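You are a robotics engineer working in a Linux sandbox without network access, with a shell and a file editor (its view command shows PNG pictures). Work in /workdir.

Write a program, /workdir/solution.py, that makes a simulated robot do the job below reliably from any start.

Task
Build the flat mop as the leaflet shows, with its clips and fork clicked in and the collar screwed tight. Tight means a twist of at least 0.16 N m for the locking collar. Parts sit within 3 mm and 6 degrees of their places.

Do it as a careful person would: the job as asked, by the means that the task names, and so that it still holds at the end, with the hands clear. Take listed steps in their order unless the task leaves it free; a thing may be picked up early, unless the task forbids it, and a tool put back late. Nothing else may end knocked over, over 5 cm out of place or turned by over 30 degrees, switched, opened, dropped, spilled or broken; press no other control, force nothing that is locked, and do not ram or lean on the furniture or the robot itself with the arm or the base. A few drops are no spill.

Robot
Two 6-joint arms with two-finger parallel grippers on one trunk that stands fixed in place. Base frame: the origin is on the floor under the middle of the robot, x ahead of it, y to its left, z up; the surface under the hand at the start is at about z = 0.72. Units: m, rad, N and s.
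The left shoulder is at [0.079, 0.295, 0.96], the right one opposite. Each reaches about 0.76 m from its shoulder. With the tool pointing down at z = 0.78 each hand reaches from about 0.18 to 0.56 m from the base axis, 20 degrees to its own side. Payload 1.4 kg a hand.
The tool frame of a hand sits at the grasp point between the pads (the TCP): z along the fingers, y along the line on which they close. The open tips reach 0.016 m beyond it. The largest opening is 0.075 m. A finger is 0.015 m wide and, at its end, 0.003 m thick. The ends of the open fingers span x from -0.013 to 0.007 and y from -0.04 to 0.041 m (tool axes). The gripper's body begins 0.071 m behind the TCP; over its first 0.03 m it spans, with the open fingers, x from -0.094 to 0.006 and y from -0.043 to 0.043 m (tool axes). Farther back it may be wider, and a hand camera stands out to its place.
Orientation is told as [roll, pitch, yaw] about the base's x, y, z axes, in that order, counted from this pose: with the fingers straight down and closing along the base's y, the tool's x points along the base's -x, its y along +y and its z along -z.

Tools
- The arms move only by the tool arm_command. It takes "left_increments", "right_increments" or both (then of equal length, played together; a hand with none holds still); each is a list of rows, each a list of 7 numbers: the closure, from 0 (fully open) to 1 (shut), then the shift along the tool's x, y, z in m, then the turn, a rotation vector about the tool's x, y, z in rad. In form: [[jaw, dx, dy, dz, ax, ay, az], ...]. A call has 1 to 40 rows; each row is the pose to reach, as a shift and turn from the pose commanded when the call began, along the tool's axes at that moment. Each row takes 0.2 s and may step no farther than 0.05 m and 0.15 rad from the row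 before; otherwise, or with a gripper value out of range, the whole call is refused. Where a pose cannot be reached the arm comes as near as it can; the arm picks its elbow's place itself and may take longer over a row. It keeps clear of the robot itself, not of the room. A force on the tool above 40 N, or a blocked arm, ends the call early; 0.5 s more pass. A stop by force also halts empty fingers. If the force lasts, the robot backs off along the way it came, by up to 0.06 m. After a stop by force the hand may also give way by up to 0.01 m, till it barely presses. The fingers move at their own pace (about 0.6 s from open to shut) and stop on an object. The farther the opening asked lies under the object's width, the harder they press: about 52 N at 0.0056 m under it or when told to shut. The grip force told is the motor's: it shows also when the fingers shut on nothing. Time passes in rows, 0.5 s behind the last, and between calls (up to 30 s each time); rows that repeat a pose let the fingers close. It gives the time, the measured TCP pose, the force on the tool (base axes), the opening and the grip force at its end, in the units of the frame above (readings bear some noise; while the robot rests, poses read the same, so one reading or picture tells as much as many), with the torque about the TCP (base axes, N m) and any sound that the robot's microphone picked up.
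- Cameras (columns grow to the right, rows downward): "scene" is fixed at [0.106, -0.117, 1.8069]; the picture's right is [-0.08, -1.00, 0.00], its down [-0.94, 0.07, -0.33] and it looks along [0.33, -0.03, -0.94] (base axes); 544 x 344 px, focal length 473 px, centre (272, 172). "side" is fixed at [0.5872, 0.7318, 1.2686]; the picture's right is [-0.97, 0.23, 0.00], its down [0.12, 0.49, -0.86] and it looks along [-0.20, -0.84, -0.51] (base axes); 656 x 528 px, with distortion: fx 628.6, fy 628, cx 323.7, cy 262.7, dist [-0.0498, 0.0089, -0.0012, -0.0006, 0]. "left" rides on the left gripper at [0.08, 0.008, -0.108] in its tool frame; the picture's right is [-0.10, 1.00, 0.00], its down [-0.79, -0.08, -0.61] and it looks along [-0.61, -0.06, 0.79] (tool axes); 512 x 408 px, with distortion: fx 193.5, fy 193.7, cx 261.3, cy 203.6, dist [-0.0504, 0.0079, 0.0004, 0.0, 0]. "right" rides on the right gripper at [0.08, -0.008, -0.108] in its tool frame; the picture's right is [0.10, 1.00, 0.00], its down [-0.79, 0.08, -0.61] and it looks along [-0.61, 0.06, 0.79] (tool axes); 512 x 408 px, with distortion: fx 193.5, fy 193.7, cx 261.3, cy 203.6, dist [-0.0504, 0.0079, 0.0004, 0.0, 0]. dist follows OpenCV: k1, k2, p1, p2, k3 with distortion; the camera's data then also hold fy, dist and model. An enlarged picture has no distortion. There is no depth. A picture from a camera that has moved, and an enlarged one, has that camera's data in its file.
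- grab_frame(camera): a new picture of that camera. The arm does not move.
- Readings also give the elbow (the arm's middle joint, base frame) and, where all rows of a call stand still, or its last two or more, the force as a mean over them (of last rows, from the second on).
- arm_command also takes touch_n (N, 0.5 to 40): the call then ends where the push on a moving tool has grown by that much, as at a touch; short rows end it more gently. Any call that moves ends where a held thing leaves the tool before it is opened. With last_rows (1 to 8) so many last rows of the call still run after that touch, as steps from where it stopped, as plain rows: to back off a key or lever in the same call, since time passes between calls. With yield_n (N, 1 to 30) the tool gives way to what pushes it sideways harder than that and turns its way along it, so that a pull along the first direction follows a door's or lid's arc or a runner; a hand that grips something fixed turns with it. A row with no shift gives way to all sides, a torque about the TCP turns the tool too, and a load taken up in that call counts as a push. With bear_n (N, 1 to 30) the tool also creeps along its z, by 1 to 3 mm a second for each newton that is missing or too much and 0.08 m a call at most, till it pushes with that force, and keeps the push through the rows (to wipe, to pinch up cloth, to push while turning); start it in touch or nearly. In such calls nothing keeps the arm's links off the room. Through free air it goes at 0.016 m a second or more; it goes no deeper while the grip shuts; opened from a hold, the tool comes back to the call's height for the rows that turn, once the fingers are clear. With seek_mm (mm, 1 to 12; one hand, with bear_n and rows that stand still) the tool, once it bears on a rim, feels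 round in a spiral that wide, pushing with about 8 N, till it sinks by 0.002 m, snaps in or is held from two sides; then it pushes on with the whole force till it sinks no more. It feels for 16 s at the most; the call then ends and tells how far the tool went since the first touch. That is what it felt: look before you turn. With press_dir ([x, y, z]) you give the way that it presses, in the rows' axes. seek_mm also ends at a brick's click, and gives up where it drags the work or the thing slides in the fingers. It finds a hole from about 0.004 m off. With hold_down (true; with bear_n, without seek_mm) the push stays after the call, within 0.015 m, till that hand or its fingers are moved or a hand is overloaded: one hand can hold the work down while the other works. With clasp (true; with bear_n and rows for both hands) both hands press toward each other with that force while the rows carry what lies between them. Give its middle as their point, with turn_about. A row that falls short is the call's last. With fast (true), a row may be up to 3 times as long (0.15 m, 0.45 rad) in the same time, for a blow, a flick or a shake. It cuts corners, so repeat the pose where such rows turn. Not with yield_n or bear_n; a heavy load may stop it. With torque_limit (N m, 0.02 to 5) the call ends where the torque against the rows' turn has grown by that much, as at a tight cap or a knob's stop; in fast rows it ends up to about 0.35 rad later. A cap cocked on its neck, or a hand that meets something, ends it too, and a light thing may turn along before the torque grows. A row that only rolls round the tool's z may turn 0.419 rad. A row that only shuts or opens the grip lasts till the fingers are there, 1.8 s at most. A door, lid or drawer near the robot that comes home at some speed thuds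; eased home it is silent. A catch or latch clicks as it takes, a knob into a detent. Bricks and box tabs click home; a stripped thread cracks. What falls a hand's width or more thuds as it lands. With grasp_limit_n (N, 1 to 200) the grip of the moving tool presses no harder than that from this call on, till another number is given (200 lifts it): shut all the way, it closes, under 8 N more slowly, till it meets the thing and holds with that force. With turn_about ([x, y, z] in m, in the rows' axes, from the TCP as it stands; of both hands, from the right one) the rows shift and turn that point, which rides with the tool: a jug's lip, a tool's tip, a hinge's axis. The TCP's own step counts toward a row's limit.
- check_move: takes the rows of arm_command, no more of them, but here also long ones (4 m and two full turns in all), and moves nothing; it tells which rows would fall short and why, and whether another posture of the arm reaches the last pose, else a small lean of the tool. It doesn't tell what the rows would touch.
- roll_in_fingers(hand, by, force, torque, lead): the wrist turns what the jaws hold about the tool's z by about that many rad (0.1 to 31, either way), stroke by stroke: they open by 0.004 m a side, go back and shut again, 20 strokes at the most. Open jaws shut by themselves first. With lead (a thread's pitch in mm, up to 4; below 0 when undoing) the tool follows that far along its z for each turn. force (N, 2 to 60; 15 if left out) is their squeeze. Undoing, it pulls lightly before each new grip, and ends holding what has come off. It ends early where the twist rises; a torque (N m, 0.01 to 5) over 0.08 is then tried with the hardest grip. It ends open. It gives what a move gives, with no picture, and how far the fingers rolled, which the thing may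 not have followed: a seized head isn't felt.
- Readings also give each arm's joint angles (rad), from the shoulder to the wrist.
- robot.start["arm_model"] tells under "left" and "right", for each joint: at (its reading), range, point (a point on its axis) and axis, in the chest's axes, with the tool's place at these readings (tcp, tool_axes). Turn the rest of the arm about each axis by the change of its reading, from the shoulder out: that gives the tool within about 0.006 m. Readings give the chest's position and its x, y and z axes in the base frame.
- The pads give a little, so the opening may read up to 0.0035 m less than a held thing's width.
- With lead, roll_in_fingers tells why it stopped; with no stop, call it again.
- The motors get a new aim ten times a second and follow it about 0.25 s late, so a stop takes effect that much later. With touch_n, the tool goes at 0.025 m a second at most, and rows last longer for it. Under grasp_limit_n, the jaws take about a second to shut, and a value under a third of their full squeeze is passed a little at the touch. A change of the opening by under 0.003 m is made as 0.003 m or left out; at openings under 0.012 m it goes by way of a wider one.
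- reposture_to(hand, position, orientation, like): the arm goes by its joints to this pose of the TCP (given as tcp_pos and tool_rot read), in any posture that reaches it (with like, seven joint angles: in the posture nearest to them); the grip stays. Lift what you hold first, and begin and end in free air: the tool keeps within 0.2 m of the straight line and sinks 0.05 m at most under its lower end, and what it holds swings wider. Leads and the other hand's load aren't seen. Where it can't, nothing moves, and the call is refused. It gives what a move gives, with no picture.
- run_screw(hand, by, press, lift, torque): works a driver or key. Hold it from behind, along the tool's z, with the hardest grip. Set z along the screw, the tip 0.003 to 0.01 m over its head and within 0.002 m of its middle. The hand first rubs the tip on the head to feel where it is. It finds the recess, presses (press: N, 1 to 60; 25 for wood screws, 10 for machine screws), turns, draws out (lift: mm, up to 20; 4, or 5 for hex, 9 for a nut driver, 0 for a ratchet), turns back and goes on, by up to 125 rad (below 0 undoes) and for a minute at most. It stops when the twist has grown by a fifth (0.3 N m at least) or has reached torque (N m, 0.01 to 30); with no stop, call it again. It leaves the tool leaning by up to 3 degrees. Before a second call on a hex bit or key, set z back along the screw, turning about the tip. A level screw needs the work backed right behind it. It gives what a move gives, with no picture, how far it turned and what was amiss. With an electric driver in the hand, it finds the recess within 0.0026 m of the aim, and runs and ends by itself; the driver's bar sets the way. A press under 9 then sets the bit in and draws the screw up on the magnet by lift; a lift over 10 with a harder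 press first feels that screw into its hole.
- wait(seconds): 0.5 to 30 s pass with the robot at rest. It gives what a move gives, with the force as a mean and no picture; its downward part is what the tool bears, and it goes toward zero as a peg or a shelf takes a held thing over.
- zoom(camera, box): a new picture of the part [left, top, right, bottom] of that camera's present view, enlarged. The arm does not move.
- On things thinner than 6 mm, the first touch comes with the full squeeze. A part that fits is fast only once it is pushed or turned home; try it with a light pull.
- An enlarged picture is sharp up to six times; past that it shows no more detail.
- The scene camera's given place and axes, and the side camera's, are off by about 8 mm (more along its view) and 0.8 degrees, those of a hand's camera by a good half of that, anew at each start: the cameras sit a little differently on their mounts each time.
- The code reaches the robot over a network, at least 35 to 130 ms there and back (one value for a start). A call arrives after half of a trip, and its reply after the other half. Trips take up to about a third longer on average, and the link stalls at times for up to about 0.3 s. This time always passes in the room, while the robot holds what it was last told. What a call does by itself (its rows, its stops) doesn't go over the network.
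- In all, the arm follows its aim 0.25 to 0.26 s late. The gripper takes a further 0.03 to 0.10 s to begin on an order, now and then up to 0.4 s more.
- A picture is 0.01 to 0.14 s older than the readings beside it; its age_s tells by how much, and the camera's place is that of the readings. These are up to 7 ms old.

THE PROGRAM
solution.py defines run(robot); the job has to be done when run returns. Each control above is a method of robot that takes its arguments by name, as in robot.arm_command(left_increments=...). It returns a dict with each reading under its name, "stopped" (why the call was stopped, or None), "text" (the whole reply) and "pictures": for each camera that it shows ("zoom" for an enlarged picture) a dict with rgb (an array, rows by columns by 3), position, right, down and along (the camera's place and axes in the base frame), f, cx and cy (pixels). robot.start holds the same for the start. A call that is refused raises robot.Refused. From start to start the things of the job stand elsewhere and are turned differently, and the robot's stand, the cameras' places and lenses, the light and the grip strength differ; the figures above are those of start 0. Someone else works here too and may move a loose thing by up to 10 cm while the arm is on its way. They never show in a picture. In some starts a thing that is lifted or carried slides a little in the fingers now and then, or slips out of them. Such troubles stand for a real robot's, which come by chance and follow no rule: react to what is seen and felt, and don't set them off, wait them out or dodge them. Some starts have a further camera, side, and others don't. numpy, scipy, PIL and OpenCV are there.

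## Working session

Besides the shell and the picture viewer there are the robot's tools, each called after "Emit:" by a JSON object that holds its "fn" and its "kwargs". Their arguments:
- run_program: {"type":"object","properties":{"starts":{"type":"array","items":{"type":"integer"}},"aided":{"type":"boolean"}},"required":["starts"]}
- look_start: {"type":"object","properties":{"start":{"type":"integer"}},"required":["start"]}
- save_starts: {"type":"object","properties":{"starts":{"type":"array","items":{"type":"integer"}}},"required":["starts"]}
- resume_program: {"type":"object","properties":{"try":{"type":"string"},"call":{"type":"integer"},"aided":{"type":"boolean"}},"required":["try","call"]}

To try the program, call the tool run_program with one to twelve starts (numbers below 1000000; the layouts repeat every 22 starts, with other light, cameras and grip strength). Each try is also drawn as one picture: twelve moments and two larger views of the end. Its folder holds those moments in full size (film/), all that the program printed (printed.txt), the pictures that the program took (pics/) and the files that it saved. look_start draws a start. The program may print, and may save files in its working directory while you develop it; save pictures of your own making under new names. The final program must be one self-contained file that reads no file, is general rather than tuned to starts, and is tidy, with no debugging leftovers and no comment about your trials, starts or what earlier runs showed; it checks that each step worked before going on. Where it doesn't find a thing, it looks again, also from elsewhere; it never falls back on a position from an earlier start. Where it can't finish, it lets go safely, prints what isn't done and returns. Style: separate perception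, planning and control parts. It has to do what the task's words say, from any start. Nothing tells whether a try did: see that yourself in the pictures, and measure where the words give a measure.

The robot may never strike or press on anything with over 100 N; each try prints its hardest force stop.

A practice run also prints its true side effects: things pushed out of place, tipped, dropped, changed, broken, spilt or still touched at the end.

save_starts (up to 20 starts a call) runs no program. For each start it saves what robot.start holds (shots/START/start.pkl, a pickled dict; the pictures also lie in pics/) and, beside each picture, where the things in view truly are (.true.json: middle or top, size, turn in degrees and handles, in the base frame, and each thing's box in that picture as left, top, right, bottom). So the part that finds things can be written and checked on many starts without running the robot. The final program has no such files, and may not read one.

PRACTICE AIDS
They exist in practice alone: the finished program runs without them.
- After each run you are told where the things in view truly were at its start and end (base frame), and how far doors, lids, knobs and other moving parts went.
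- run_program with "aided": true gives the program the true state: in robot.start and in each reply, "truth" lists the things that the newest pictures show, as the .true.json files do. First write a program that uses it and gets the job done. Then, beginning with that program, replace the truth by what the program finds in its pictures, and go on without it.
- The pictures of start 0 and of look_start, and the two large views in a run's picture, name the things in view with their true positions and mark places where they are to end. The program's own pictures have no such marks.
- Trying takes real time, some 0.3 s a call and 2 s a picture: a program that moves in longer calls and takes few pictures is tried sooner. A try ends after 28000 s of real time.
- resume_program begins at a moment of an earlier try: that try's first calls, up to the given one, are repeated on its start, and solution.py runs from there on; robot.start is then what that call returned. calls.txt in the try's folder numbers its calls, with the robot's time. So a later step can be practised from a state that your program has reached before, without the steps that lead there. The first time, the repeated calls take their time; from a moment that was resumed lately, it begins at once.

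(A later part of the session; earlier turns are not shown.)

```bash
cd /workdir; cat src/j_fitter.py
```

```text
# =============================================================================
# Control: fitting the parts
# =============================================================================

SNAPPING = CLIP, FORK
HOPS = [mm((0, 0), (1.4, 0), (-1.4, 0)), mm((0, 0), (2.8, 0), (-2.8, 0), (0, 1.3), (0, -1.3)),
        mm((1.4, 1.3), (-1.4, -1.3), (1.4, -1.3), (-1.4, 1.3))]
PIN_HOPS = [[hop] for hop in mm((0, 0), (1.7, 0), (-1.7, 0), (0, 1.2), (0, -1.2), (3.2, 0), (-3.2, 0), (0, 0))]
PIN_LEANS = [axis * 2.3 * DEG for axis in (0 * Z, Z, -Z, -Y, Y)]
STRIDE, PIN_WEIGHT = 4 * MM, 2.0
COLLAR_HOPS = [mm((0, 0))] * 3


@dataclass
class Fitting:
    """A part that has been let go in its seat, and whether it has been found to be home."""
    step: Step
    seat: np.ndarray
    secured: bool = False


class Fitter(Worker):
    """Puts parts into their seats."""

    def __init__(self, robot):
        super().__init__(robot)
        self.last = None

    def lacking(self, step, seat):
        """How far the held part still has to go to a seat's pose, by the arm's readings."""
        return (seat - self.arms[self.load.hand].tool @ self.load.pose)[:3, 3] @ seat[:3, :3] @ step.way

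    def advance(self, step, seat, depth, pace=0.003):
        """Moves the held part along its way till it should have entered that deep; gives how deep it has."""
        arm, way = self.arms[self.load.hand], seat[:3, :3] @ step.way
        arm.slide(shift((self.lacking(step, seat) - step.depth + depth) * way) @ arm.tool, pace)
        return step.depth - self.lacking(step, seat)

    def line_up(self, step, visit, tolerance=0.55 * MM):
        """Brings the held part by sight to just before its seat; gives the seat's pose and the approach."""
        arm, before = self.arms[visit.hand], shift(-(step.depth + HOVER) * step.way)
        seat = step.kind.twin_near(self.world.plate @ visit.station.seat, visit.pose)
        tip = step.way * (step.kind.hull.corners @ step.way).max()
        way = seat[:3, :3] @ step.way
        target = shift(-6 * MM * way) @ seat @ before @ inv(self.load.pose)
        self.go(arm.hand, shift(-0.008 * way) @ target)
        approach, planned = Approach(arm, target, way), self.load.gripped
        for attempt in range(5):
            approach.settle(target, 0.45 * MM if attempt else np.inf, apply(self.load.pose, tip))
            close_up = self.check_load(also=[apply(seat @ before, tip) + 0.012 * way])
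            plate = sight_plate(self.cameras, self.world, arm.hand, 0 if attempt else 0.01, [close_up], self.load)
            part = arm.tool @ self.load.pose
            seat = step.kind.twin_near(plate @ visit.station.seat, part)
            target = seat @ before @ inv(self.load.pose)
            miss = apply(inv(seat @ before) @ part, tip) - tip
            aside, lean = np.linalg.norm(np.cross(miss, step.way)), np.linalg.norm(gap(part, seat)[3:])
            note("line", attempt, miss * 1000, gap(part, seat)[3:] / DEG)
            home = step.kind.twin_near(self.world.plate @ visit.station.seat, part) @ inv(self.load.pose)
            if self.load.gripped is not planned and not self.space(arm.hand).admits(home, self.load.width):
                raise Trouble(f"the {step.kind.name} has slid too far in the fingers")
            if aside < tolerance * (1 + attempt / 4) and lean < 1.5 * DEG and abs(miss @ step.way) < 2 * MM:
                break
        return seat, approach

    def line_up_collar(self, step, visit):
        """Brings the collar over the tube, whose top it would hide from there and is so seen from beside it."""
        arm, before = self.arms[visit.hand], shift((step.depth + HOVER) * Z)
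        top = apply(self.world.plate @ TUBE_SEAT, TUBE_LENGTH * Z)
        look = beside(self.space(arm.hand), visit.pose @ before @ inv(self.load.pose), self.load, top)
        self.go(arm.hand, shift(0.01 * Z) @ look)
        approach = Approach(arm, look, -Z)
        approach.settle(look)
        view = self.check_load(also=[top - 0.04 * Z, *around(top, 0.015)])
        plate = self.world.plate
        with suppress(Trouble):
            plate = sight_plate(self.cameras, self.world, arm.hand, 0.01, (), self.load)
        view.camera = self.cameras.pose(arm.hand)
        tube = sight_tube(view, plate @ TUBE_SEAT, Thing(COLLAR, arm.tool @ self.load.pose).solids)
        seat = COLLAR.twin_near(tube @ inv(TUBE_SEAT) @ COLLAR_SEAT, visit.pose)
        target = seat @ before @ inv(self.load.pose)
        arm.slide(shift(0.008 * Z) @ target)
        approach.settle(target, 0.5 * MM)
        return seat, approach

    def probe(self, step, seat, depth=12 * MM):
        """Tries the held part in the opening that it stands before; gives the seat's pose if it goes in that deep."""
        arm, entered = self.arms[self.load.hand], self.advance(step, seat, depth)
        note("IN", step.kind.name, "entered", entered * 1000, "of", depth * 1000, arm.push)
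        if entered < depth - 5 * MM:
            arm.exert(4 * seat[:3, :3] @ step.way, apply(arm.tool, PADS))
            entered = step.depth - self.lacking(step, seat)
            note("  nudged", entered * 1000, arm.push)
        return seat if entered > depth - 6.5 * MM else None

    def centre_collar(self, seat, tolerance):
        """Moves the collar aside till the tube's knob, seen through it, is in its middle."""
        arm, height = self.arms[self.load.hand], apply(seat @ inv(COLLAR_SEAT) @ TUBE_SEAT, TUBE_LENGTH * Z)[2]
        for _ in range(4):
            view = self.check_load()
            lip = apply(arm.tool @ self.load.pose, COLLAR_LIP * Z)
            knob = sight_knob(view, np.r_[lip[:2], height])
            note("  knob", None if knob is None else (knob - lip) * 1000)
            if knob is None or np.linalg.norm((knob - lip)[:2]) < tolerance:
                return
            arm.slide(shift((knob - lip) * (1, 1, 0)) @ arm.tool)

    def probe_collar(self, step, seat):
        """Lowers the collar over the knob and then over the tube's shoulder, on which its lip may land."""
        for depth in mm(14, 28):
            if self.probe(step, seat, depth) is None:
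                return None
            self.centre_collar(seat, 1.2 * MM)
        for _ in range(4):
            self.advance(step, seat, 37 * MM)
            self.centre_collar(seat, 0.6 * MM)
            if self.probe(step, seat, 53 * MM) is not None:
                return seat
            self.arms[self.load.hand].relax()
        return None

    def feed(self, arm, plate, home, way, weight=0.0):
        """Moves the tool along a way to a pose, both in the plate's frame; gives the plate's pose and what is left to go.

        The tool bears down with a weight, and its push grows while it lags. The light plate gives way to a little
        more, so each stride is checked by sight. In the first one, the joints' play looks like such a slide.
        """
        force, plates, lefts = weight / 2, [plate], [np.inf, (home - inv(plate) @ arm.tool)[:3, 3] @ way]
        while lefts[-1] > 0 and force < 3 + weight and np.linalg.norm(gap(plates[0], plate)[:3]) < 0.012:
            ahead, before = plate[:3, :3] @ way, arm.tool
            arm.exert(force * ahead - weight * Z, apply(before, PADS), plate @ shift((STRIDE - lefts[-1]) * way) @ home)
            self.world.calibration.loosen_plate(3 * MM)
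            with suppress(Trouble):
                plate = sight_plate(self.cameras, self.world, arm.hand, 0.012, (), self.load)
            plates.append(plate)
            lefts.append((home - inv(plate) @ arm.tool)[:3, 3] @ way)
            note("FEED", force, "left", lefts[-1] * 1000, "slid", gap(plates[0], plate)[:3] @ ahead * 1000, arm.push @ plate[:3, :3], gap(home, inv(plate) @ arm.tool)[[1, 2, 4, 5]] * (1000, 1000, 1 / DEG, 1 / DEG))
            force = max(force + 1 - gap(before, arm.tool)[:3] @ ahead / STRIDE, 0)
            dragged = len(plates) > 3 and gap(plates[-3], plate)[:3] @ ahead > 0.7 * STRIDE
            if lefts[-3] - lefts[-1] < STRIDE / 2 and (dragged or force > 2 * weight or lefts[-1] < STRIDE):
                break
        return plate, lefts[-1]

    def probe_pin(self, step, seat):
        """Feeds the pin through the holes, leaning it another way if it misses the far one or sticks, or else out again.

        Gives the seat if it stays in. Once past the first rim it bears down: if it lifts the plate, it takes it along.
        """
        arm = self.arms[self.load.hand]
        on_plate = min(step.seats, key=lambda T: np.linalg.norm(gap(self.world.plate @ T, seat)))
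        way, home = on_plate[:3, :3] @ step.way, shift(self.lacking(step, seat) * step.way) @ inv(seat) @ arm.tool
        outside = shift(-(step.depth + HOVER) * way) @ on_plate @ home
        plate, left = self.feed(arm, seat @ inv(on_plate), shift((HOVER + 5 * MM) * way) @ outside, way)
        if left > 3 * MM:
            return None
        for lean in PIN_LEANS:
            leaning = on_plate @ turn(lean)
            plate, left = self.feed(arm, plate, leaning @ home, leaning[:3, :3] @ step.way, PIN_WEIGHT)
            if left < 4 * MM:
                return plate @ on_plate
            arm.relax()
            note("lean after", lean / DEG)
            leaving = left > 15 * MM or lean is PIN_LEANS[-1]
            back = outside if leaving else shift(-(left + 6 * MM) * way) @ on_plate @ home
            plate, left = self.feed(arm, plate, back, -way, PIN_WEIGHT)
            if leaving and left < HOVER + 3 * MM:
                return None
        return plate @ on_plate

    def enter(self, step, visit):
        """Feels for the opening: a part that lands on the rim is lifted and tried a little aside. Gives the seat."""
        arm = self.arms[visit.hand]
        probe = {PIN: self.probe_pin, COLLAR: self.probe_collar}.get(step.kind, self.probe)
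        for hops in {PIN: PIN_HOPS, COLLAR: COLLAR_HOPS}.get(step.kind, HOPS):
            seat, approach = (self.line_up_collar if step.kind is COLLAR else self.line_up)(step, visit)
            start = arm.tool
            across = start[:3, 1] * np.copysign(1, start[:3, 1] @ seat[:3, 1])
            sideways = np.c_[unit(np.cross(across, approach.way)), across]
            for hop in hops:
                if hop.any():
                    note("hop", hop * 1000)
                    approach.settle(shift(sideways @ hop) @ start, 0.5 * MM)
                with arm.way_back():
                    entered = probe(step, seat)
                if entered is not None:
                    return entered
                arm.relax()
                arm.slide(shift(-0.004 * approach.way) @ start, 0.004)
            self.world.calibration.loosen_plate(2 * MM)
        raise Trouble(f"the {step.kind.name} does not go in")

    def lower_socket(self, step, seat):
        """Lowers the socket to the fork's floor, past the low walls on which it may land."""
        arm = self.arms[self.load.hand]
        start, lacks = arm.tool, []
        for aside in mm(0, 2.5, -2.5, 4.5, -4.5, 0):
            if lacks:
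                arm.slide(shift(aside * seat[:3, 1]) @ start, 0.003)
            self.advance(step, seat, step.depth + 2 * MM)
            arm.exert(-5 * Z, apply(arm.tool, PADS))
            lacks.append(self.lacking(step, seat))
            note("LACK", aside * 1000, lacks[-1] * 1000, arm.push)
            arm.relax()
            if lacks[-1] < max(2.3 * MM, lacks[0] - 3.5 * MM):
                break

    def bear(self, arm, point, forces):
        """Presses down harder and harder till there is a click."""
        for force in forces:
            if self.link.latched or not arm.exert(-force * Z, apply(arm.tool, point)):
                break
            note("PRESS", force, apply(arm.tool, point) * 1000, arm.push, self.link.latched)
        arm.relax()

    def press(self, step, seat, short=0.0):
        """Pushes on a part that lies that far short of its seat, with the fingertips or by a pinch; gives the hand."""
        visit = plan_press(self.world, step, seat)
        arm, on_plate = self.arms[visit.hand], inv(self.world.plate) @ visit.tool
        way = visit.pose[:3, :3] @ step.way
        self.park(other_hand(arm.hand))
        arm.open_to(visit.grasp.width)
        self.go(arm.hand, shift(0.025 * Z - (short + 0.015) * way) @ visit.tool)
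        approach = Approach(arm, visit.tool, way)
        approach.settle(shift(0.012 * Z - (short + 0.013) * way) @ visit.tool)
        plate = sight_plate(self.cameras, self.world, arm.hand, 0.01)
        approach.settle(shift(-(short + 0.012) * way) @ plate @ on_plate, 1 * MM)
        with arm.way_back(visit.grasp.width):
            if step is LEVELLING:
                arm.slide(shift(2 * MM * way) @ plate @ on_plate, 0.002)
                arm.exert(2 * way, apply(arm.tool, FINGER_REACH * Z))
                arm.relax()
            elif step.kind is PIN:
                self.feed(arm, plate, shift(2 * MM * way @ plate[:3, :3]) @ on_plate, way @ plate[:3, :3])
                arm.relax()
            else:
                arm.slide(shift(4 * MM * way) @ plate @ on_plate, 0.003)
                arm.open_to(0 if step.kind is SOCKET else visit.grasp.width)
                self.bear(arm, FINGER_REACH * Z, (8, 16, 22, 28, 34))
                arm.open_to(visit.grasp.width)
        arm.slide(shift(-0.025 * way) @ arm.tool, 0.008)
        return arm.hand

    def push_in(self, step, seat):
        """Takes the held part from the opening to the end of its way."""
        arm, way = self.arms[self.load.hand], seat[:3, :3] @ step.way
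        if step.kind is SOCKET:
            return self.lower_socket(step, seat)
        if step.kind is not PIN and self.lacking(step, seat) > 2 * MM:
            self.advance(step, seat, *((step.depth - 0.02, 0.005) if step.kind is COLLAR else (step.depth + 2 * MM,)))
        note("LACK", self.lacking(step, seat) * 1000, arm.push)
        if step.kind in SNAPPING:
            return self.bear(arm, PADS, (9, 14, 18, 22))
        arm.exert((2 if step.kind is PIN else 5) * way, apply(arm.tool, PADS))
        note("LACK", self.lacking(step, seat) * 1000, arm.push, self.link.latched)
        arm.relax()

    def insert(self, step, visit):
        """Takes the held part to its seat, pushes it in and lets it go."""
        arm = self.arms[visit.hand]
        if step.kind in SNAPPING:
            self.link.latched = False
        seat = self.enter(step, visit)
        try:
            self.push_in(step, seat)
        except Trouble as trouble:
            print(f"While the {step.kind.name} went in, {trouble}.")
            arm.relax()
        self.world.built.append((step.kind, visit.station.seat))
        self.last = Fitting(step, visit.station.seat)
        self.let_go()

    def inspect(self, step, seat, hand=None, looks=3):
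        """A fitted part's pose in its seat's frame, as a hand sees it from where it is or from elsewhere; or None."""
        world = self.world
        middle = apply(world.plate @ seat, step.kind.middle)
        across = (world.plate @ seat)[:3, :3] @ step.way * (step.kind is PIN)
        for left in reversed(range(looks)):
            if not hand or abs(unit(middle - self.cameras.pose(hand)[:3, 3]) @ across) > ACROSS:
                hand = self.look_at(middle, (0.16, 0.2, 0.25, 0.3, 0.36, 0.45), across=across)
            world.calibration.loosen_plate(3 * MM)
            try:
                plate = sight_plate(self.cameras, world, hand, 0.02)
            except Trouble:
                if not left:
                    raise
                hand = None
                continue
            corners = apply(plate @ seat, step.kind.hull.corners)
            view = self.cameras.look(hand, np.vstack([around(corner, 0.012) for corner in corners]))
            others = [Thing(kind, plate @ at) for kind, at in [(PLATE, np.eye(4))] + world.built if at is not seat]
            blockers = [solid for thing in others + world.loose + [world.stand] for solid in thing.solids]
            fit = sight_seated(view, step, plate @ seat, blockers)
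            _seated(view, step, plate @ seat, fit, blockers)
            if fit.score > 0.35:
                return inv(plate @ seat) @ fit.pose
            hand = None
        return None

    def secure(self, hand=None):
        """Sees to it that the part fitted last is home. One that can't be got there counts as loose again."""
        fitting = self.last
        step, seat = fitting.step, fitting.seat
        for attempt in range(4):
            clicked = step.kind in SNAPPING and self.link.latched
            off = self.inspect(step, seat, hand, 1 if clicked else 3)
            short = np.inf if off is None else -off[:3, 3] @ step.way
            needs_push = 1.8 * MM < short < 12 * MM if step.kind is PIN else step.kind in SNAPPING and not clicked
            if off is None or attempt == 3 or not needs_push:
                break
            hand = self.press(step, seat, max(short, 0))
        no_socket = step.kind is PIN and self.inspect(STEP_OF[SOCKET], SOCKET_SEAT, hand) is None
        fitting.secured = not no_socket and (clicked or short < step.slack)
        if fitting.secured:
            print(f"The {step.kind.name} has clicked in." if clicked else f"The {step.kind.name} is on.")
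            return self.refasten() if step.kind in (SOCKET, PIN, TUBE) else None
        self.unfit(step, off)
        if step.kind is PIN and off is not None:
            self.draw_pin(fitting)
        if no_socket:
            self.unfit(STEP_OF[SOCKET], None)
            raise Trouble("the socket has fallen out of the fork")
        if off is None or step.kind is PIN:
            raise Trouble(f"the {step.kind.name} is not in its seat")

    def draw_pin(self, fitting):
        """Grips the pin that has not gone home, levels it and draws it out. If that fails, it counts as fitted again."""
        world, step, seat, pin = self.world, fitting.step, fitting.seat, self.world.loose[-1]
        try:
            if not any(self.grip(plan_pick(world, step, pin), pin) for _ in range(2)):
                raise Trouble("the pin does not stay where it is")
            arm = self.arms[self.load.hand]
            plate = sight_plate(self.cameras, world, arm.hand, 0.012, [self.check_load()], self.load)
            off = inv(plate @ seat) @ arm.tool @ self.load.pose
            level = turn(X * rotvec(off[:3, :3])) @ inv(self.load.pose)
            arm.slide(plate @ seat @ shift(X * off[:3, 3]) @ level, 0.002)
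            outside = seat @ shift(-(step.depth + 0.01) * X) @ level
            _, left = self.feed(arm, plate, outside, -seat[:3, 0], PIN_WEIGHT)
            arm.relax()
            if left > 7 * MM:
                raise Trouble("the pin sticks in the fork")
        except Trouble:
            world.built.append((PIN, seat))
            self.last = fitting
            if self.load:
                self.let_go()
            raise

    def dress_pin(self):
        """Pushes the pin home if it has crept out, and presses on its head till that turns no further."""
        step, hand, before = STEP_OF[PIN], None, np.inf
        seat = next(at for kind, at in self.world.built if kind is PIN)
        for attempt in range(8):
            off = self.inspect(step, seat, hand)
            if off is None:
                raise Trouble("the pin is not in its seat")
            short, roll = -off[0, 3], wrap(rotvec(off[:3, :3])[0], np.pi / 2)
            if short > 1.3 * MM:
                hand, before = self.press(step, seat, short), np.inf
            elif abs(roll) > 8 * DEG or abs(roll - before) > (1 + attempt) * 1.1 * DEG:
                hand, before = self.press(LEVELLING, seat, 3 * MM), roll
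            else:
                return
        raise Trouble("the pin does not stay square in its seat")

    def unfit(self, step, off):
        """Counts the part fitted last as loose again; off is its pose in its seat's frame, if that is known."""
        self.last, T = None, self.world.plate @ self.world.built.pop()[1]
        if off is not None:
            out = -(step.depth + off[:3, 3] @ step.way + 0.01) * (T @ off)[:3, :3] @ step.way
            self.world.loose.append(Thing(step.kind, T @ off, out=out))

    def refasten(self):
        """If the fork has been heard to come loose, presses it back in through the socket."""
        for _ in range(2):
            if not self.link.latched:
                self.press(STEP_OF[SOCKET], SOCKET_SEAT)
```

```bash
cd /workdir; cat src/l_main.py src/i_worker.py
```

```text
def note(*a): pass
# =============================================================================
# Control: the whole job
# =============================================================================

MOST_TROUBLES = 10


class Builder(Fitter):
    """Works through the leaflet's steps, and takes up again what went wrong."""

    def __init__(self, robot):
        super().__init__(robot)
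        self.awake = self.tight = self.done = False

    def missing(self):
        """The kinds of the parts that should lie loose."""
        kinds = [step.kind for step in STEPS[len(self.world.built):]]
        if self.load:
            kinds.remove(self.load.kind)
        return kinds

    @staticmethod
    def purpose(step, kind, T):
        """The step, if a part that lies so is to be taken for it. A socket that has fallen is first stood up."""
        return step if kind is step.kind and (kind is not SOCKET or T[2, 2] > 0.9) else None

    def choose(self, step):
        """The visit that takes the next part for a step, or else one that is in its way; and that part."""
        world = self.world
        things = sorted((thing for thing in world.loose if thing.kind is step.kind), key=lambda thing: -thing.score)
        if not things:
            raise Trouble(f"no {step.kind.name} is in sight")
        if self.purpose(step, SOCKET, things[0].pose):
            self.orient(things[0])
        fallen = step.kind is not FORK and things[0].pose[2, 2] < 0.7
        for closely, thing in itertools.product((False, True)[int(fallen):], things):
            if closely:
                self.examine(thing)
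            with suppress(Trouble):
                return plan_pick(world, self.purpose(step, thing.kind, thing.pose), thing), thing
        other = plan_clearing(world, self.purpose(step, things[0].kind, things[0].pose), things[0])
        return plan_pick(world, None, other), other

    def bring(self, step):
        """Brings a part to its seat, with as many new grips as that needs."""
        for _ in range(12):
            if self.load is None and not self.pick(*self.choose(step)):
                continue
            visit = plan_place(self.world, self.purpose(step, self.load.kind, self.load.lay), self.load)
            if visit.station.seat is not None:
                checkpoint(self, "holding")
                self.insert(step, visit)
                return self.secure(visit.hand)
            self.put_down(visit)
        raise Trouble(f"the {step.kind.name} does not get to its seat")

    def proceed(self):
        """Does the next thing that is due."""
        if not self.awake:
            self.wake()
            self.awake = True
            self.survey(self.missing())
        elif self.last and not self.last.secured:
            self.secure()
        elif len(self.world.built) < len(STEPS):
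            checkpoint(self, f"step {len(self.world.built)}")
            self.bring(STEPS[len(self.world.built)])
        elif not self.tight:
            checkpoint(self, "screw")
            Screwing(self).run()
            self.tight = True
        else:
            self.review()
            self.park(*HANDS)
            self.done = True
            print("Done." if self.link.latched else "Not done: click the fork in")

    def review(self):
        """Makes sure that the collar has gone down its thread, and makes good what screwing it has worked loose."""
        off = self.inspect(STEP_OF[COLLAR], COLLAR_SEAT)
        if off is None or off[2, 3] > 3.5 * MM:
            self.tight = False
            raise Trouble("the collar is not down")
        checkpoint(self, "review")
        self.refasten()
        self.dress_pin()

    def recover(self):
        """Looks at everything anew. A part that gives trouble twice is put down, to be taken afresh.

        If that is the pin, the socket may be at fault and is fitted anew.
        """
        if not self.holds():
            self.load = None
        if not self.awake:
            return
        self.survey(self.missing(), fallen=True)
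        if self.last and self.last.step.kind is SOCKET:
            self.last.secured = False
        if self.load:
            self.load.troubles += 1
            kind = self.load.kind
            if self.load.troubles > 1 and kind is not TUBE:
                self.put_down(plan_place(self.world, None, self.load))
                if kind is PIN and self.world.built[-1][0] is SOCKET:
                    self.unfit(STEP_OF[SOCKET], np.eye(4))

    def build(self):
        troubles, troubled = [], False
        while not self.done:
            try:
                if troubled:
                    self.recover()
                troubled = False
                self.proceed()
            except (Trouble, ValueError, LookupError) as trouble:
                print(f"Trouble: {trouble}.")
                note("TROUBLE", trouble, "" if isinstance(trouble, Trouble) else traceback.format_exc()[-900:])
                checkpoint(self, "trouble")
                troubled = True
                troubles.append(len(self.world.built))
                if troubles.count(troubles[-1]) >= MOST_TROUBLES:
                    return self.give_up()

    def give_up(self):
        """Puts down what a hand holds, parks the arms and tells what is not done."""
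        for anywhere in (True, True, False):
            with suppress(Trouble):
                if self.holds():
                    load = self.load
                    back = Visit(load.hand, Station(load.lay, 0.06 * Z), load.lay, load.grasp)
                    self.put_down(plan_place(self.world, None, load) if anywhere else back)
        for hand in HANDS:
            with suppress(Trouble):
                self.park(hand)
        fitted = len(self.world.built) - bool(self.last and not self.last.secured)
        left = [f"fit the {step.kind.name}" for step in STEPS[fitted:]]
        print("Not done:", ", ".join(left + ["tighten the collar"] * (not self.tight) + ["set the pin square"]))


def run(robot):
    Builder(robot).build()
# =============================================================================
# Control: looking around, taking and putting down
# =============================================================================

class Worker:
    """Moves the arms among the things on the table and keeps the world up to date."""

    def __init__(self, robot):
        self.link, calibration = Link(robot), Calibration()
        self.arms = {hand: Arm(self.link, hand, calibration) for hand in HANDS}
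        self.cameras, self.world = Cameras(self.link, self.arms), World(calibration)
        self.load = None
        self.unknown, self.mistaken = [], []
        self.looked_from = {hand: [parked(hand)] for hand in HANDS}

    def space(self, hand):
        return Space(hand, self.world.calibration, self.world.obstacles() + self.unknown, self.arms[other_hand(hand)].joints)

    def cargo(self, hand):
        return self.load.cloud if self.load and self.load.hand == hand else None

    def travel(self, hand, joints):
        arm, space = self.arms[hand], self.space(hand)
        for margin in mm(22, 13, 7):
            route = space.route(arm.joints, joints, arm.width, self.cargo(hand), margin)
            if route is not None:
                return arm.travel(route)
        raise Trouble(f"the {hand} arm finds no free way")

    def park(self, *hands):
        for hand in hands:
            if joint_distance(self.arms[hand].joints, parked(hand)) > 0.03:
                self.travel(hand, parked(hand))

    @contextmanager
    def overlooking(self, hand):
        """Turns a parked hand's camera to the middle of the table for a while."""
        self.travel(hand, parked(hand, 0.3))
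        yield
        self.park(hand)

    def go(self, hand, tool):
        self.park(other_hand(hand))
        self.travel(hand, inverse(hand, tool)[0])

    def free_hands(self, point):
        """The hands that hold nothing, the one nearer to a point first."""
        return sorted((hand for hand in HANDS if self.cargo(hand) is None), key=lambda hand: np.linalg.norm(point - ARM_BASE[hand]))

    def look_at(self, target, distances, hands=None, across=0 * Z):
        """Brings a hand's camera to a target, from a posture unlike the last ones; gives the hand."""
        for direction, hand in itertools.product((across, 0 * Z), hands or self.free_hands(target)):
            self.park(other_hand(hand))
            choices = viewpoints(self.space(hand), target, distances, self.arms[hand].width, direction)
            if choices:
                earlier = self.looked_from[hand]
                earlier.append(max(choices, key=lambda q: min(np.linalg.norm(q - other) for other in earlier[-4:])))
                self.travel(hand, earlier[-1])
                return hand
        raise Trouble("no hand gets a view of the place")

    @contextmanager
    def keeping_high(self):
        """Keeps the arms above the parts, while it is not known where they lie."""
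        self.unknown = [box((0.15, -1, 0), (1, 1, TABLE_Z + 0.085))]
        if self.world.stand:
            self.unknown.append(drum(((0.04, 0), (0.04, 0.23)), self.world.stand.pose, 12))
        try:
            yield
        finally:
            self.unknown = []

    def spot_plate(self):
        """Finds the plate with the scene camera, or else with a hand's; gives that camera's name and the pose seen."""
        for name in ("scene", *self.free_hands(self.world.plate[:3, 3])):
            with self.overlooking(name) if name in HANDS else nullcontext(), suppress(Trouble):
                seen = find_plate(self.cameras, self.world, name)
                self.world.calibration.loosen_plate(0.02, seen)
                return name, seen
        raise Trouble("the plate is not in sight")

    def wake(self):
        """Parks the arms over whatever lies below them, and fits the cameras and the arms to the scene."""
        world, cameras = self.world, self.cameras
        for hand, arm in self.arms.items():
            self.unknown = [box((0.3, -1, 0), (1, 1, min(arm.tool[2, 3] - 0.03, 0.99)))]
            world.wall = min(-0.62, arm.tool[1, 3] - 0.1)
            if arm.width < WIDEST - 2 * MM:
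                arm.open_to(WIDEST)
            self.park(hand)
        (finder, seen), mounted = self.spot_plate(), {}
        for hand in HANDS:
            with self.overlooking(hand), suppress(Trouble):
                cameras.balance(hand)
                mounted[hand] = cameras.fit_mount(hand)
                sight_plate(cameras, world, hand, 0.05)
        cameras.align(finder, seen, world.plate)
        views = cameras.tiles("scene") + [cameras.look("right")]
        world.leaflet = find_leaflet([cameras.look("scene"), views[-1]], world.plate)
        world.stand = next(iter(search(STAND, views, world.built_things(), 1, doubt=6)), None)
        world.wall = right_edge(bare_table(views))
        with self.keeping_high():
            for hand, count in itertools.product(HANDS[::-1], range(4)):
                with suppress(Trouble):
                    self.look_at(world.plate[:3, 3], (0.25, 0.3, 0.36, 0.43, 0.5), [hand])
                    mounted[hand] = mounted[hand] or cameras.fit_mount(hand)
                    sight_plate(cameras, world, hand, 0.03 if count < 2 else 0.012)
            self.park(*HANDS)

    def outlooks(self):
        """Sets of views of the table: from the scene camera first, then from the hands at more and more places."""
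        cameras = self.cameras
        views = cameras.tiles("scene")
        self.world.bare = bare_table(views + [cameras.look("right")])
        yield views
        for hand in HANDS[::-1]:
            with self.overlooking(hand):
                views = cameras.tiles(hand)
            yield views
        for y, x in itertools.product((-0.42, -0.12, 0.18), (0.35, 0.6)):
            with suppress(Trouble):
                with self.keeping_high():
                    hand = self.look_at(np.array([x, y, TABLE_Z]), (0.3, 0.36, 0.43, 0.5))
                yield [cameras.look(hand, table_patch((x - 0.16, x + 0.16), (y - 0.18, y + 0.18)))]

    def relocate_plate(self):
        """Finds the plate anew, wherever it may have got to."""
        finder, seen = self.spot_plate()
        for hand in self.free_hands(seen[:3, 3]):
            with self.overlooking(hand), suppress(Trouble):
                sight_plate(self.cameras, self.world, hand, 0.03)
                break
        self.cameras.align(finder, seen, self.world.plate)

    def survey(self, kinds, fallen=False):
        """Finds the plate, the stand and the loose parts of these kinds, which may have fallen."""
        world = self.world
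        self.park(*HANDS)
        world.loose = []
        self.relocate_plate()
        found = {kind: [] for kind in (STAND, TUBE, CLIP, COLLAR, PIN, FORK, SOCKET) if kind in kinds or kind is STAND}
        for views in self.outlooks():
            known = world.built_things() + [world.leaflet] * bool(world.leaflet)
            for kind in found:
                count = max(kinds.count(kind), 1)
                if kind is TUBE and found[STAND]:
                    found[TUBE] = find_tube(views, found[STAND][0], known, found[TUBE], self.mistaken)
                elif sum(thing.score > GOOD for thing in found[kind]) < count:
                    found[kind] = search(kind, views, known, count, fallen and kind is not STAND, found=found[kind], mistaken=self.mistaken)
                known += [thing for thing in found[kind][:count] if thing.score > FAINT]
            world.stand = next((thing for thing in known if thing.kind is STAND), world.stand)
            world.loose = [thing for thing in known if thing.kind in kinds and thing in found[thing.kind]]
            if found[STAND] and sum(thing.score > GOOD for thing in world.loose) == len(kinds):
                break
        if not world.stand:
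            raise Trouble("the stand is not in sight")
        world.wall = min([world.wall] + [thing.hull.low[1] - 0.04 for thing in world.fixtures() + world.loose
                                         if thing.score > GOOD and thing.kind is not LEAFLET])

    def examine(self, thing, across=0 * Z):
        """Measures a loose thing's pose from nearby; gives the view."""
        hand = self.look_at(thing.middle, (0.17, 0.21, 0.26, 0.32, 0.4), across=across)
        return self.measure(thing, hand, 0.025)

    def orient(self, socket):
        """Finds which way an upright socket's cross hole runs, which shows only from the side."""
        evidence, blockers = 0.0, self.world.blockers(socket)
        for _ in range(5):
            view = self.examine(socket, across=Z)
            evidence += hole_shown(socket.pose, view, blockers) - hole_shown(socket.pose @ QUARTER_TURN, view, blockers)
            note("HOLE", evidence, np.abs(unit(apply(inv(socket.pose), view.eye))))
            if abs(evidence) > 1.2:
                break
        if evidence < 0:
            socket.pose = socket.pose @ QUARTER_TURN

    def measure(self, thing, hand, radius):
        try:
            seen, view = sight_thing(self.cameras, self.world, hand, thing, radius)
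        except Trouble:
            self.mistaken.append(thing)
            raise
        thing.pose = thing.kind.twin_near(seen, thing.pose)
        return view

    def grip(self, visit, thing):
        """Grips a part as a visit says, after a close look at it; tells whether it lay as the visit supposed."""
        arm, planned = self.arms[visit.hand], thing.pose
        self.park(other_hand(arm.hand))
        arm.open_to(visit.grasp.width + FINGER_GAP)
        hover = visit.tool @ shift(-STAND_OFF * Z)
        self.go(arm.hand, hover)
        approach = Approach(arm, hover, hover[:3, 2])
        approach.settle(hover)
        self.measure(thing, arm.hand, 0.02)
        tool = thing.pose @ inv(planned) @ visit.tool
        change = gap(visit.tool, tool)
        if np.linalg.norm(change[:3]) > 10 * MM or np.linalg.norm(change[3:]) > 6 * DEG:
            return False
        approach.settle(tool @ shift(-STAND_OFF * Z), 1 * MM)
        with arm.way_back(visit.grasp.width + FINGER_GAP):
            for back, allowed in mm((30, 9), (10, 7), (0, 5.5)):
                arm.slide(tool @ shift(-back * Z), 0.006)
                note("pick miss", gap(tool @ shift(-back * Z), arm.tool)[:3] * 1000)
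                if np.linalg.norm(gap(arm.tool, tool @ shift(-back * Z))[:3]) > allowed:
                    raise Trouble(f"the fingers met something on the way to the {thing.kind.name}")
            off = gap(shift(PADS), inv(arm.tool) @ tool @ shift(PADS)) * (1, 0, 1, 0, 1, 0)
            arm.open_to(0)
            if abs(arm.width + 1.5 * MM - visit.grasp.width) > 5 * MM:
                raise Trouble(f"the fingers missed the {thing.kind.name}")
        self.world.loose.remove(thing)
        in_hand = nudge(shift(PADS), off) @ shift(-PADS) @ inv(visit.grasp.tool)
        self.load = Load(arm.hand, thing.kind, visit.grasp.width, thing.pose, in_hand, in_hand)
        return True

    def pick(self, visit, thing):
        if self.grip(visit, thing):
            arm = self.arms[visit.hand]
            arm.slide(shift(visit.station.out) @ arm.tool, 0.008)
            self.check_load()
        return self.load is not None

    def holds(self):
        return self.load is not None and abs(self.arms[self.load.hand].width + 1.5 * MM - self.load.width) < 8 * MM

    def check_load(self, also=()):
        """Measures how the part sits in the fingers; gives the view, which also holds the further points."""
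        load, arm = self.load, self.arms[self.load.hand]
        if not self.holds():
            raise Trouble(f"the {load.kind.name} has slipped out of the fingers")
        corners = apply(arm.tool @ load.pose, load.kind.hull.corners)
        view = self.cameras.look(load.hand, np.vstack([around(point, 0.012) for point in (*corners, *also)]))
        self.load = sight_load(view, arm.tool, load, self.world.blockers())
        return view

    def let_go(self):
        """Opens the fingers and draws them back."""
        load, self.load = self.load, None
        arm = self.arms[load.hand]
        arm.open_to(load.width + FINGER_GAP * 0.8)
        arm.slide(arm.tool @ shift(-STAND_OFF * Z), 0.008)

    def put_down(self, visit):
        """Sets the held part down at a station on the way, and looks where it has come to lie."""
        arm = self.arms[visit.hand]
        self.go(arm.hand, shift(visit.station.out) @ visit.tool)
        with suppress(Trouble):
            self.check_load()
        tool = visit.pose @ inv(self.load.pose)
        Approach(arm, tool, -Z).settle(shift(0.01 * Z) @ tool, 2 * MM)
        arm.slide(shift(-3 * MM * Z) @ tool, 0.002)
        note("down", gap(tool, arm.tool)[:3] * 1000, arm.push)
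        arm.relax()
        thing = Thing(self.load.kind, self.load.kind.twin_near(visit.station.pose, visit.pose))
        self.let_go()
        self.world.loose.append(thing)
        self.measure(thing, arm.hand, 0.01)
```

```bash
cd /workdir; cat tools/lg.sh; grep -n "socket\|pin" runs/061_start54/log.txt | cut -c1-170 | head -60
```

```text
#!/bin/bash
# log lines of run $1 from call $2 to $3 (pattern to drop: $4)
awk -v a=$2 -v b=$3 '{n=$1; gsub(/\[/,"",n); if ($1 ~ /^\[/) c=n+0; if (c>=a && c<=b) print}' /workdir/runs/$1/log.txt | sed "s,head pan.*1.042.,,; s,. stops so far: [0-9]*. the hardest at [0-9]* N,," | grep -v "${4:-settle\|cmd .*| $\|CHECKPOINT\|PRINT}" | sed 's/ [0-9]*s\]/]/; s/  */ /g; s/\[ /[/g; s/ \]/]/g' | cut -c1-${5:-175}
31:[55 9s]   search pin [0.76]
33:[55 10s]   search socket [0.67]
40:[55 10s]   found pin 0.762 [ 0.71 -0.2   0.73] err [-6.6 -1.6 -0.1] true [0.716, -0.194, 0.728] yaw 158.0 tilt 0
42:[55 10s]   found socket 0.668 [ 0.45 -0.32  0.76] err [-6.7 -0.5  0.1] true [0.457, -0.32, 0.759] yaw 105.0 tilt 0
69:[81 19s]   search pin [0.76]
71:[81 22s]   search socket [0.73]
78:[81 22s]   found pin 0.765 [ 0.71 -0.19  0.73] err [-6.2 -0.9 -0.1] true [0.716, -0.194, 0.728] yaw 158.0 tilt 0
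80:[81 22s]   found socket 0.731 [ 0.45 -0.32  0.76] err [-7.1 -3.4  0.1] true [0.457, -0.32, 0.759] yaw 105.0 tilt 0
361:[301 50s]   thing 0.83 0.83 n196 socket err [-8.8 -2.7  0. ] true [0.457, -0.32, 0.759] yaw 105.0 tilt 0 yaw -165.9
366:[305 51s]   thing 0.88 0.75 n184 socket err [-9.  -1.1 -1.7] true [0.457, -0.32, 0.759] yaw 105.0 tilt 0 yaw -161.2
394:[323 52s] IN socket entered 7.236 of 12.000 [ 0.1 -0.2 -1.1]
399:[330 52s] SEATED socket [-0.39 -0.65 -0.49 -0.35  0.39 -0.56] 0.822 err [-8.3  0.5 -0. ] true [0.434, -0.163, 0.783] yaw 117.0 tilt 0
400:[330 52s] PRINT The socket is on.
406:[334 54s]   thing 0.95 0.98 n97 pin err [-2.8 -5.1  0.6] true [0.716, -0.194, 0.728] yaw 158.0 tilt 0 yaw -22.7
423:[350 57s]   thing 1.00 0.96 n95 pin err [-8.7  1.2  0.2] true [0.422, -0.314, 0.728] yaw -119.0 tilt 0 yaw 60.1
428:[355 58s]   thing 0.93 0.94 n130 pin err [-10.2  -0.9   0.4] true [0.422, -0.314, 0.728] yaw -119.0 tilt 0 yaw 60.3
821:[617 85s] PRINT Trouble: the pin does not go in.
822:[617 85s] TROUBLE the pin does not go in 
836:[634 88s] SEATED socket [-0.03  0.18 -0.13  0.44 -0.36  1.13] 0.900 err [-9.8  0.8  0.6] true [0.384, -0.188, 0.783] yaw 119.0 tilt 0
837:[634 88s] PRINT The socket is on.
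1179:[856 109s] PRINT Trouble: the pin does not go in.
1180:[856 109s] TROUBLE the pin does not go in 
1199:[877 112s]   thing 0.98 0.97 n122 pin err [-7.8  2.9  0.4] true [0.433, -0.001, 0.728] yaw -59.0 tilt 0 yaw 120.8
1202:[879 112s]   thing 0.95 0.91 n160 socket err [-7.9  1.5  1.4] true [0.373, -0.194, 0.783] yaw 119.0 tilt 0 yaw 32.3
1204:[881 112s]   thing 0.92 0.87 n160 socket err [-8.8  3.3  1.5] true [0.373, -0.194, 0.783] yaw 119.0 tilt 0 yaw 29.3
1206:[883 113s]   thing 0.87 0.74 n164 socket err [-10.1  -0.4   2.1] true [0.373, -0.194, 0.783] yaw 119.0 tilt 0 yaw 31.0
1212:[887 113s]   thing 0.99 0.74 n151 socket err [-8.5  0.9 -0.7] true [0.373, -0.194, 0.783] yaw 119.0 tilt 0 yaw 118.8
1237:[902 114s] IN socket entered 11.464 of 12.000 [-0.5 -0.8  0.3]
1242:[909 115s] SEATED socket [-0.26  0.52 -0.38  0.51  0.2   0.86] 0.928 err [-9.2  1.7  0.3] true [0.373, -0.194, 0.783] yaw 30.0 tilt 0
1243:[909 115s] PRINT The socket is on.
1249:[913 115s]   thing 0.97 0.98 n123 pin err [-6.6  1.5 -0.4] true [0.433, -0.001, 0.728] yaw -59.0 tilt 0 yaw 120.7
1324:[964 121s] SEATED pin [-0.42  0.05 -0.51 -0.27 -1.97 -0.28] 0.756 err [-9.2  0.5  0.1] true [0.382, -0.188, 0.762] yaw 30.0 tilt 2
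1327:[966 122s] SEATED socket [-0.67 -0.51 -0.72 -0.4   0.76  0.97] 0.784 err [-8.4  1.4 -0.3] true [0.372, -0.194, 0.783] yaw 30.0 tilt 0
1328:[966 122s] PRINT The pin is on.
1790:[1427 147s] SEATED pin [-1.1   0.23 -0.19  6.32 -2.49 -1.2 ] 0.717 err [-9.3  0.3  0.2] true [0.383, -0.19, 0.762] yaw 29.0 tilt 8
1800:[1438 149s] SEATED pin [-1.44  0.37 -0.39 -1.61 -1.5   0.03] 0.840 err [-10.9   0.2   0.6] true [0.383, -0.19, 0.762] yaw 29.0 tilt 4
1830:[1461 151s] SEATED pin [-0.38  0.43 -0.11 -4.85  0.26 -1.5 ] 0.914 err [-10.1   0.9  -0.1] true [0.383, -0.19, 0.762] yaw 29.0 tilt 4
1840:[1472 152s] SEATED pin [-0.6   0.24 -0.57 -2.35 -1.3  -0.51] 0.889 err [-11.    0.3   0.5] true [0.383, -0.19, 0.762] yaw 29.0 tilt 4
```

```bash
cd /workdir; sed -n 355,372p runs/061_start54/log.txt | cut -c1-200; sed -n 1196,1215p runs/061_start54/log.txt | cut -c1-200; echo; grep -h "HOLE" runs/06[01]*/log.txt | cut -c1-100
```

```text
[295 49s]   cmd right 1 {} F [0.5 0.3 0.6] T [-0.08 -0.01 -0.02] w 58.7 | 
[297 49s]   plate 0.87 0.95 n234 err [-10.    1.7   1. ] true [0.434, -0.162, 0.729] yaw 30.0 tilt 0 yaw 29.5
[297 50s]    fused [-0.03 -0.02 -0.07] [-0.09 -0.11  0.01] of [ 0.02 -0.12 -0.94]
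[298 50s] SEATED fork [ 0.04 -0.58  0.25 -0.64  0.01 -0.61] 0.758 err [-10.    1.6   0.8] true [0.434, -0.162, 0.751] yaw 29.0 tilt 0
[298 50s] PRINT The fork has clicked in.
[298 50s] CHECKPOINT step 5
[301 50s]   thing 0.83 0.83 n196 socket err [-8.8 -2.7  0. ] true [0.457, -0.32, 0.759] yaw 105.0 tilt 0 yaw -165.9
[301 51s] plan r0,r0 cost 0.000 at [ 0.45 -0.32  0.78]  spare 108
[302 51s]   cmd right 1 {} F [-0.1 -0.1 -0.5] T [ 0.   -0.01  0.02] w 51.5 | 
[304 51s]    settle [0.56 0.61 3.38]
[304 51s]    lead [-4.32 11.93 -4.56  2.35 -7.66 -7.74] run [ 1. -1. -1.  1.  1.  1.] q [-0.02  0.68  1.47  0.91 -0.01 -0.36] [-0.47 -0.77 -3.62]
[305 51s]   thing 0.88 0.75 n184 socket err [-9.  -1.1 -1.7] true [0.457, -0.32, 0.759] yaw 105.0 tilt 0 yaw -161.2
[306 51s]    settle [-1.04  0.18 -0.99]
[307 51s]    settle [-0.54 -0.11 -0.78]
[307 51s]    lead [-1.68  9.58 -5.81  1.1  -1.09 -5.49] run [ 1. -1. -1.  1.  1.  1.] q [-0.    0.67  1.5   0.89 -0.   -0.43] [ 0.52 -0.55 -2.22]
[308 51s] pick miss [ 0.41 -0.46  0.29]
[309 51s] pick miss [-0.29 -0.43 -0.15]
[310 51s] pick miss [0.9  0.06 0.3 ]
[872 112s]    lead [-3.32  3.9   1.99 -6.74 -3.69 -9.11] run [ 1. -1. -1.  1.  1.  1.] q [0.59 0.95 1.34 0.76 0.05 1.53] [ 0.41 -0.91 -2.04]
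[873 112s] down [ 0.86  0.12 -0.61] [ 0.4  0.7 -2.2]
[875 112s]   cmd right 1 {} F [-0.2  0.9  0.5] T [-0.02  0.01 -0.02] w 32.0 | 
[877 112s]   thing 0.98 0.97 n122 pin err [-7.8  2.9  0.4] true [0.433, -0.001, 0.728] yaw -59.0 tilt 0 yaw 120.8
[877 112s] CHECKPOINT step 5
[878 112s]   cmd right 18 {} F [0.7 1.9 1. ] T [-0.05  0.05 -0.04] w 32.0 | right hand out of reach, approached as far as the arm can: row 13 (row 13: the arm would meet the robot's body; short by 0.0
[879 112s]   thing 0.95 0.91 n160 socket err [-7.9  1.5  1.4] true [0.373, -0.194, 0.783] yaw 119.0 tilt 0 yaw 32.3
[879 112s] HOLE 0.000 [0.68 0.26 0.69]
[881 112s]   thing 0.92 0.87 n160 socket err [-8.8  3.3  1.5] true [0.373, -0.194, 0.783] yaw 119.0 tilt 0 yaw 29.3
[881 112s] HOLE -0.437 [0.69 0.49 0.53]
[883 113s]   thing 0.87 0.74 n164 socket err [-10.1  -0.4   2.1] true [0.373, -0.194, 0.783] yaw 119.0 tilt 0 yaw 31.0
[883 113s] HOLE -1.248 [0.55 0.63 0.55]
[883 113s] plan r-1,r0 cost 0.000 at [ 0.36 -0.19  0.8 ]  spare 168
[884 113s]   cmd right 1 {} F [ 0.3 -0.3 -0.2] T [ 0.    0.04 -0.03] w 52.0 | 
[886 113s]    settle [3.03 2.96 4.22]
[886 113s]    lead [-8.47  8.64  8.67 -0.   -7.7  -5.99] run [ 1. -1. -1.  1.  1.  1.] q [ 0.38  0.41  1.8   0.86 -0.   -0.25] [-2.79 -3.11 -4.66]
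[887 113s]   thing 0.99 0.74 n151 socket err [-8.5  0.9 -0.7] true [0.373, -0.194, 0.783] yaw 119.0 tilt 0 yaw 118.8
[888 113s]    settle [-0.08  0.25 -0.87]
[888 113s]    lead [-9.04  8.46  7.16  2.21 -7.92 -5.91] run [ 1. -1. -1.  1.  1.  1.] q [ 0.38  0.42  1.79  0.85 -0.01 -0.22] [-2.84 -3.37 -3.72]
[889 113s] pick miss [ 0.26 -0.7   0.3 ]

[254 51s] HOLE -1.000 [0.11 0.84 0.53]
[256 52s] HOLE -2.488 [0.66 0.55 0.51]
[330 58s] HOLE 1.027 [0.74 0.33 0.59]
[332 58s] HOLE 2.027 [0.85 0.14 0.52]
[297 34s] HOLE -1.243 [0.45 0.67 0.59]
[327 52s] HOLE -1.362 [0.47 0.74 0.48]
[248 32s] HOLE -1.072 [0.8  0.35 0.49]
[250 32s] HOLE -2.072 [0.02 0.86 0.51]
[314 43s] HOLE 1.000 [0.77 0.29 0.57]
[316 44s] HOLE 2.228 [0.42 0.74 0.53]
[253 39s] HOLE 1.394 [0.51 0.67 0.54]
[251 53s] HOLE 1.478 [0.57 0.64 0.51]
[265 32s] HOLE 1.489 [0.71 0.52 0.48]
[879 112s] HOLE 0.000 [0.68 0.26 0.69]
[881 112s] HOLE -0.437 [0.69 0.49 0.53]
[883 113s] HOLE -1.248 [0.55 0.63 0.55]
[367 62s] HOLE -1.000 [0.86 0.04 0.5 ]
[369 63s] HOLE -2.380 [0.65 0.52 0.55]
[326 46s] HOLE -1.032 [0.82 0.34 0.46]
[328 46s] HOLE -2.542 [0.72 0.52 0.46]
[350 90s] HOLE 1.000 [0.05 0.81 0.58]
[352 91s] HOLE 2.000 [0.83 0.2  0.52]
[284 46s] HOLE 1.000 [0.24 0.84 0.49]
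[286 46s] HOLE 2.000 [0.82 0.23 0.52]
[288 57s] HOLE 1.000 [0.18 0.86 0.48]
[290 58s] HOLE 2.132 [0.74 0.38 0.56]
[355 62s] HOLE 1.286 [0.73 0.46 0.5 ]
[300 34s] HOLE -1.496 [0.7  0.52 0.49]
[307 36s] HOLE 1.383 [0.67 0.5  0.55]
[297 48s] HOLE -1.442 [0.69 0.51 0.52]
[283 44s] HOLE -1.000 [0.75 0.23 0.62]
[285 45s] HOLE -2.499 [0.6  0.62 0.51]
```

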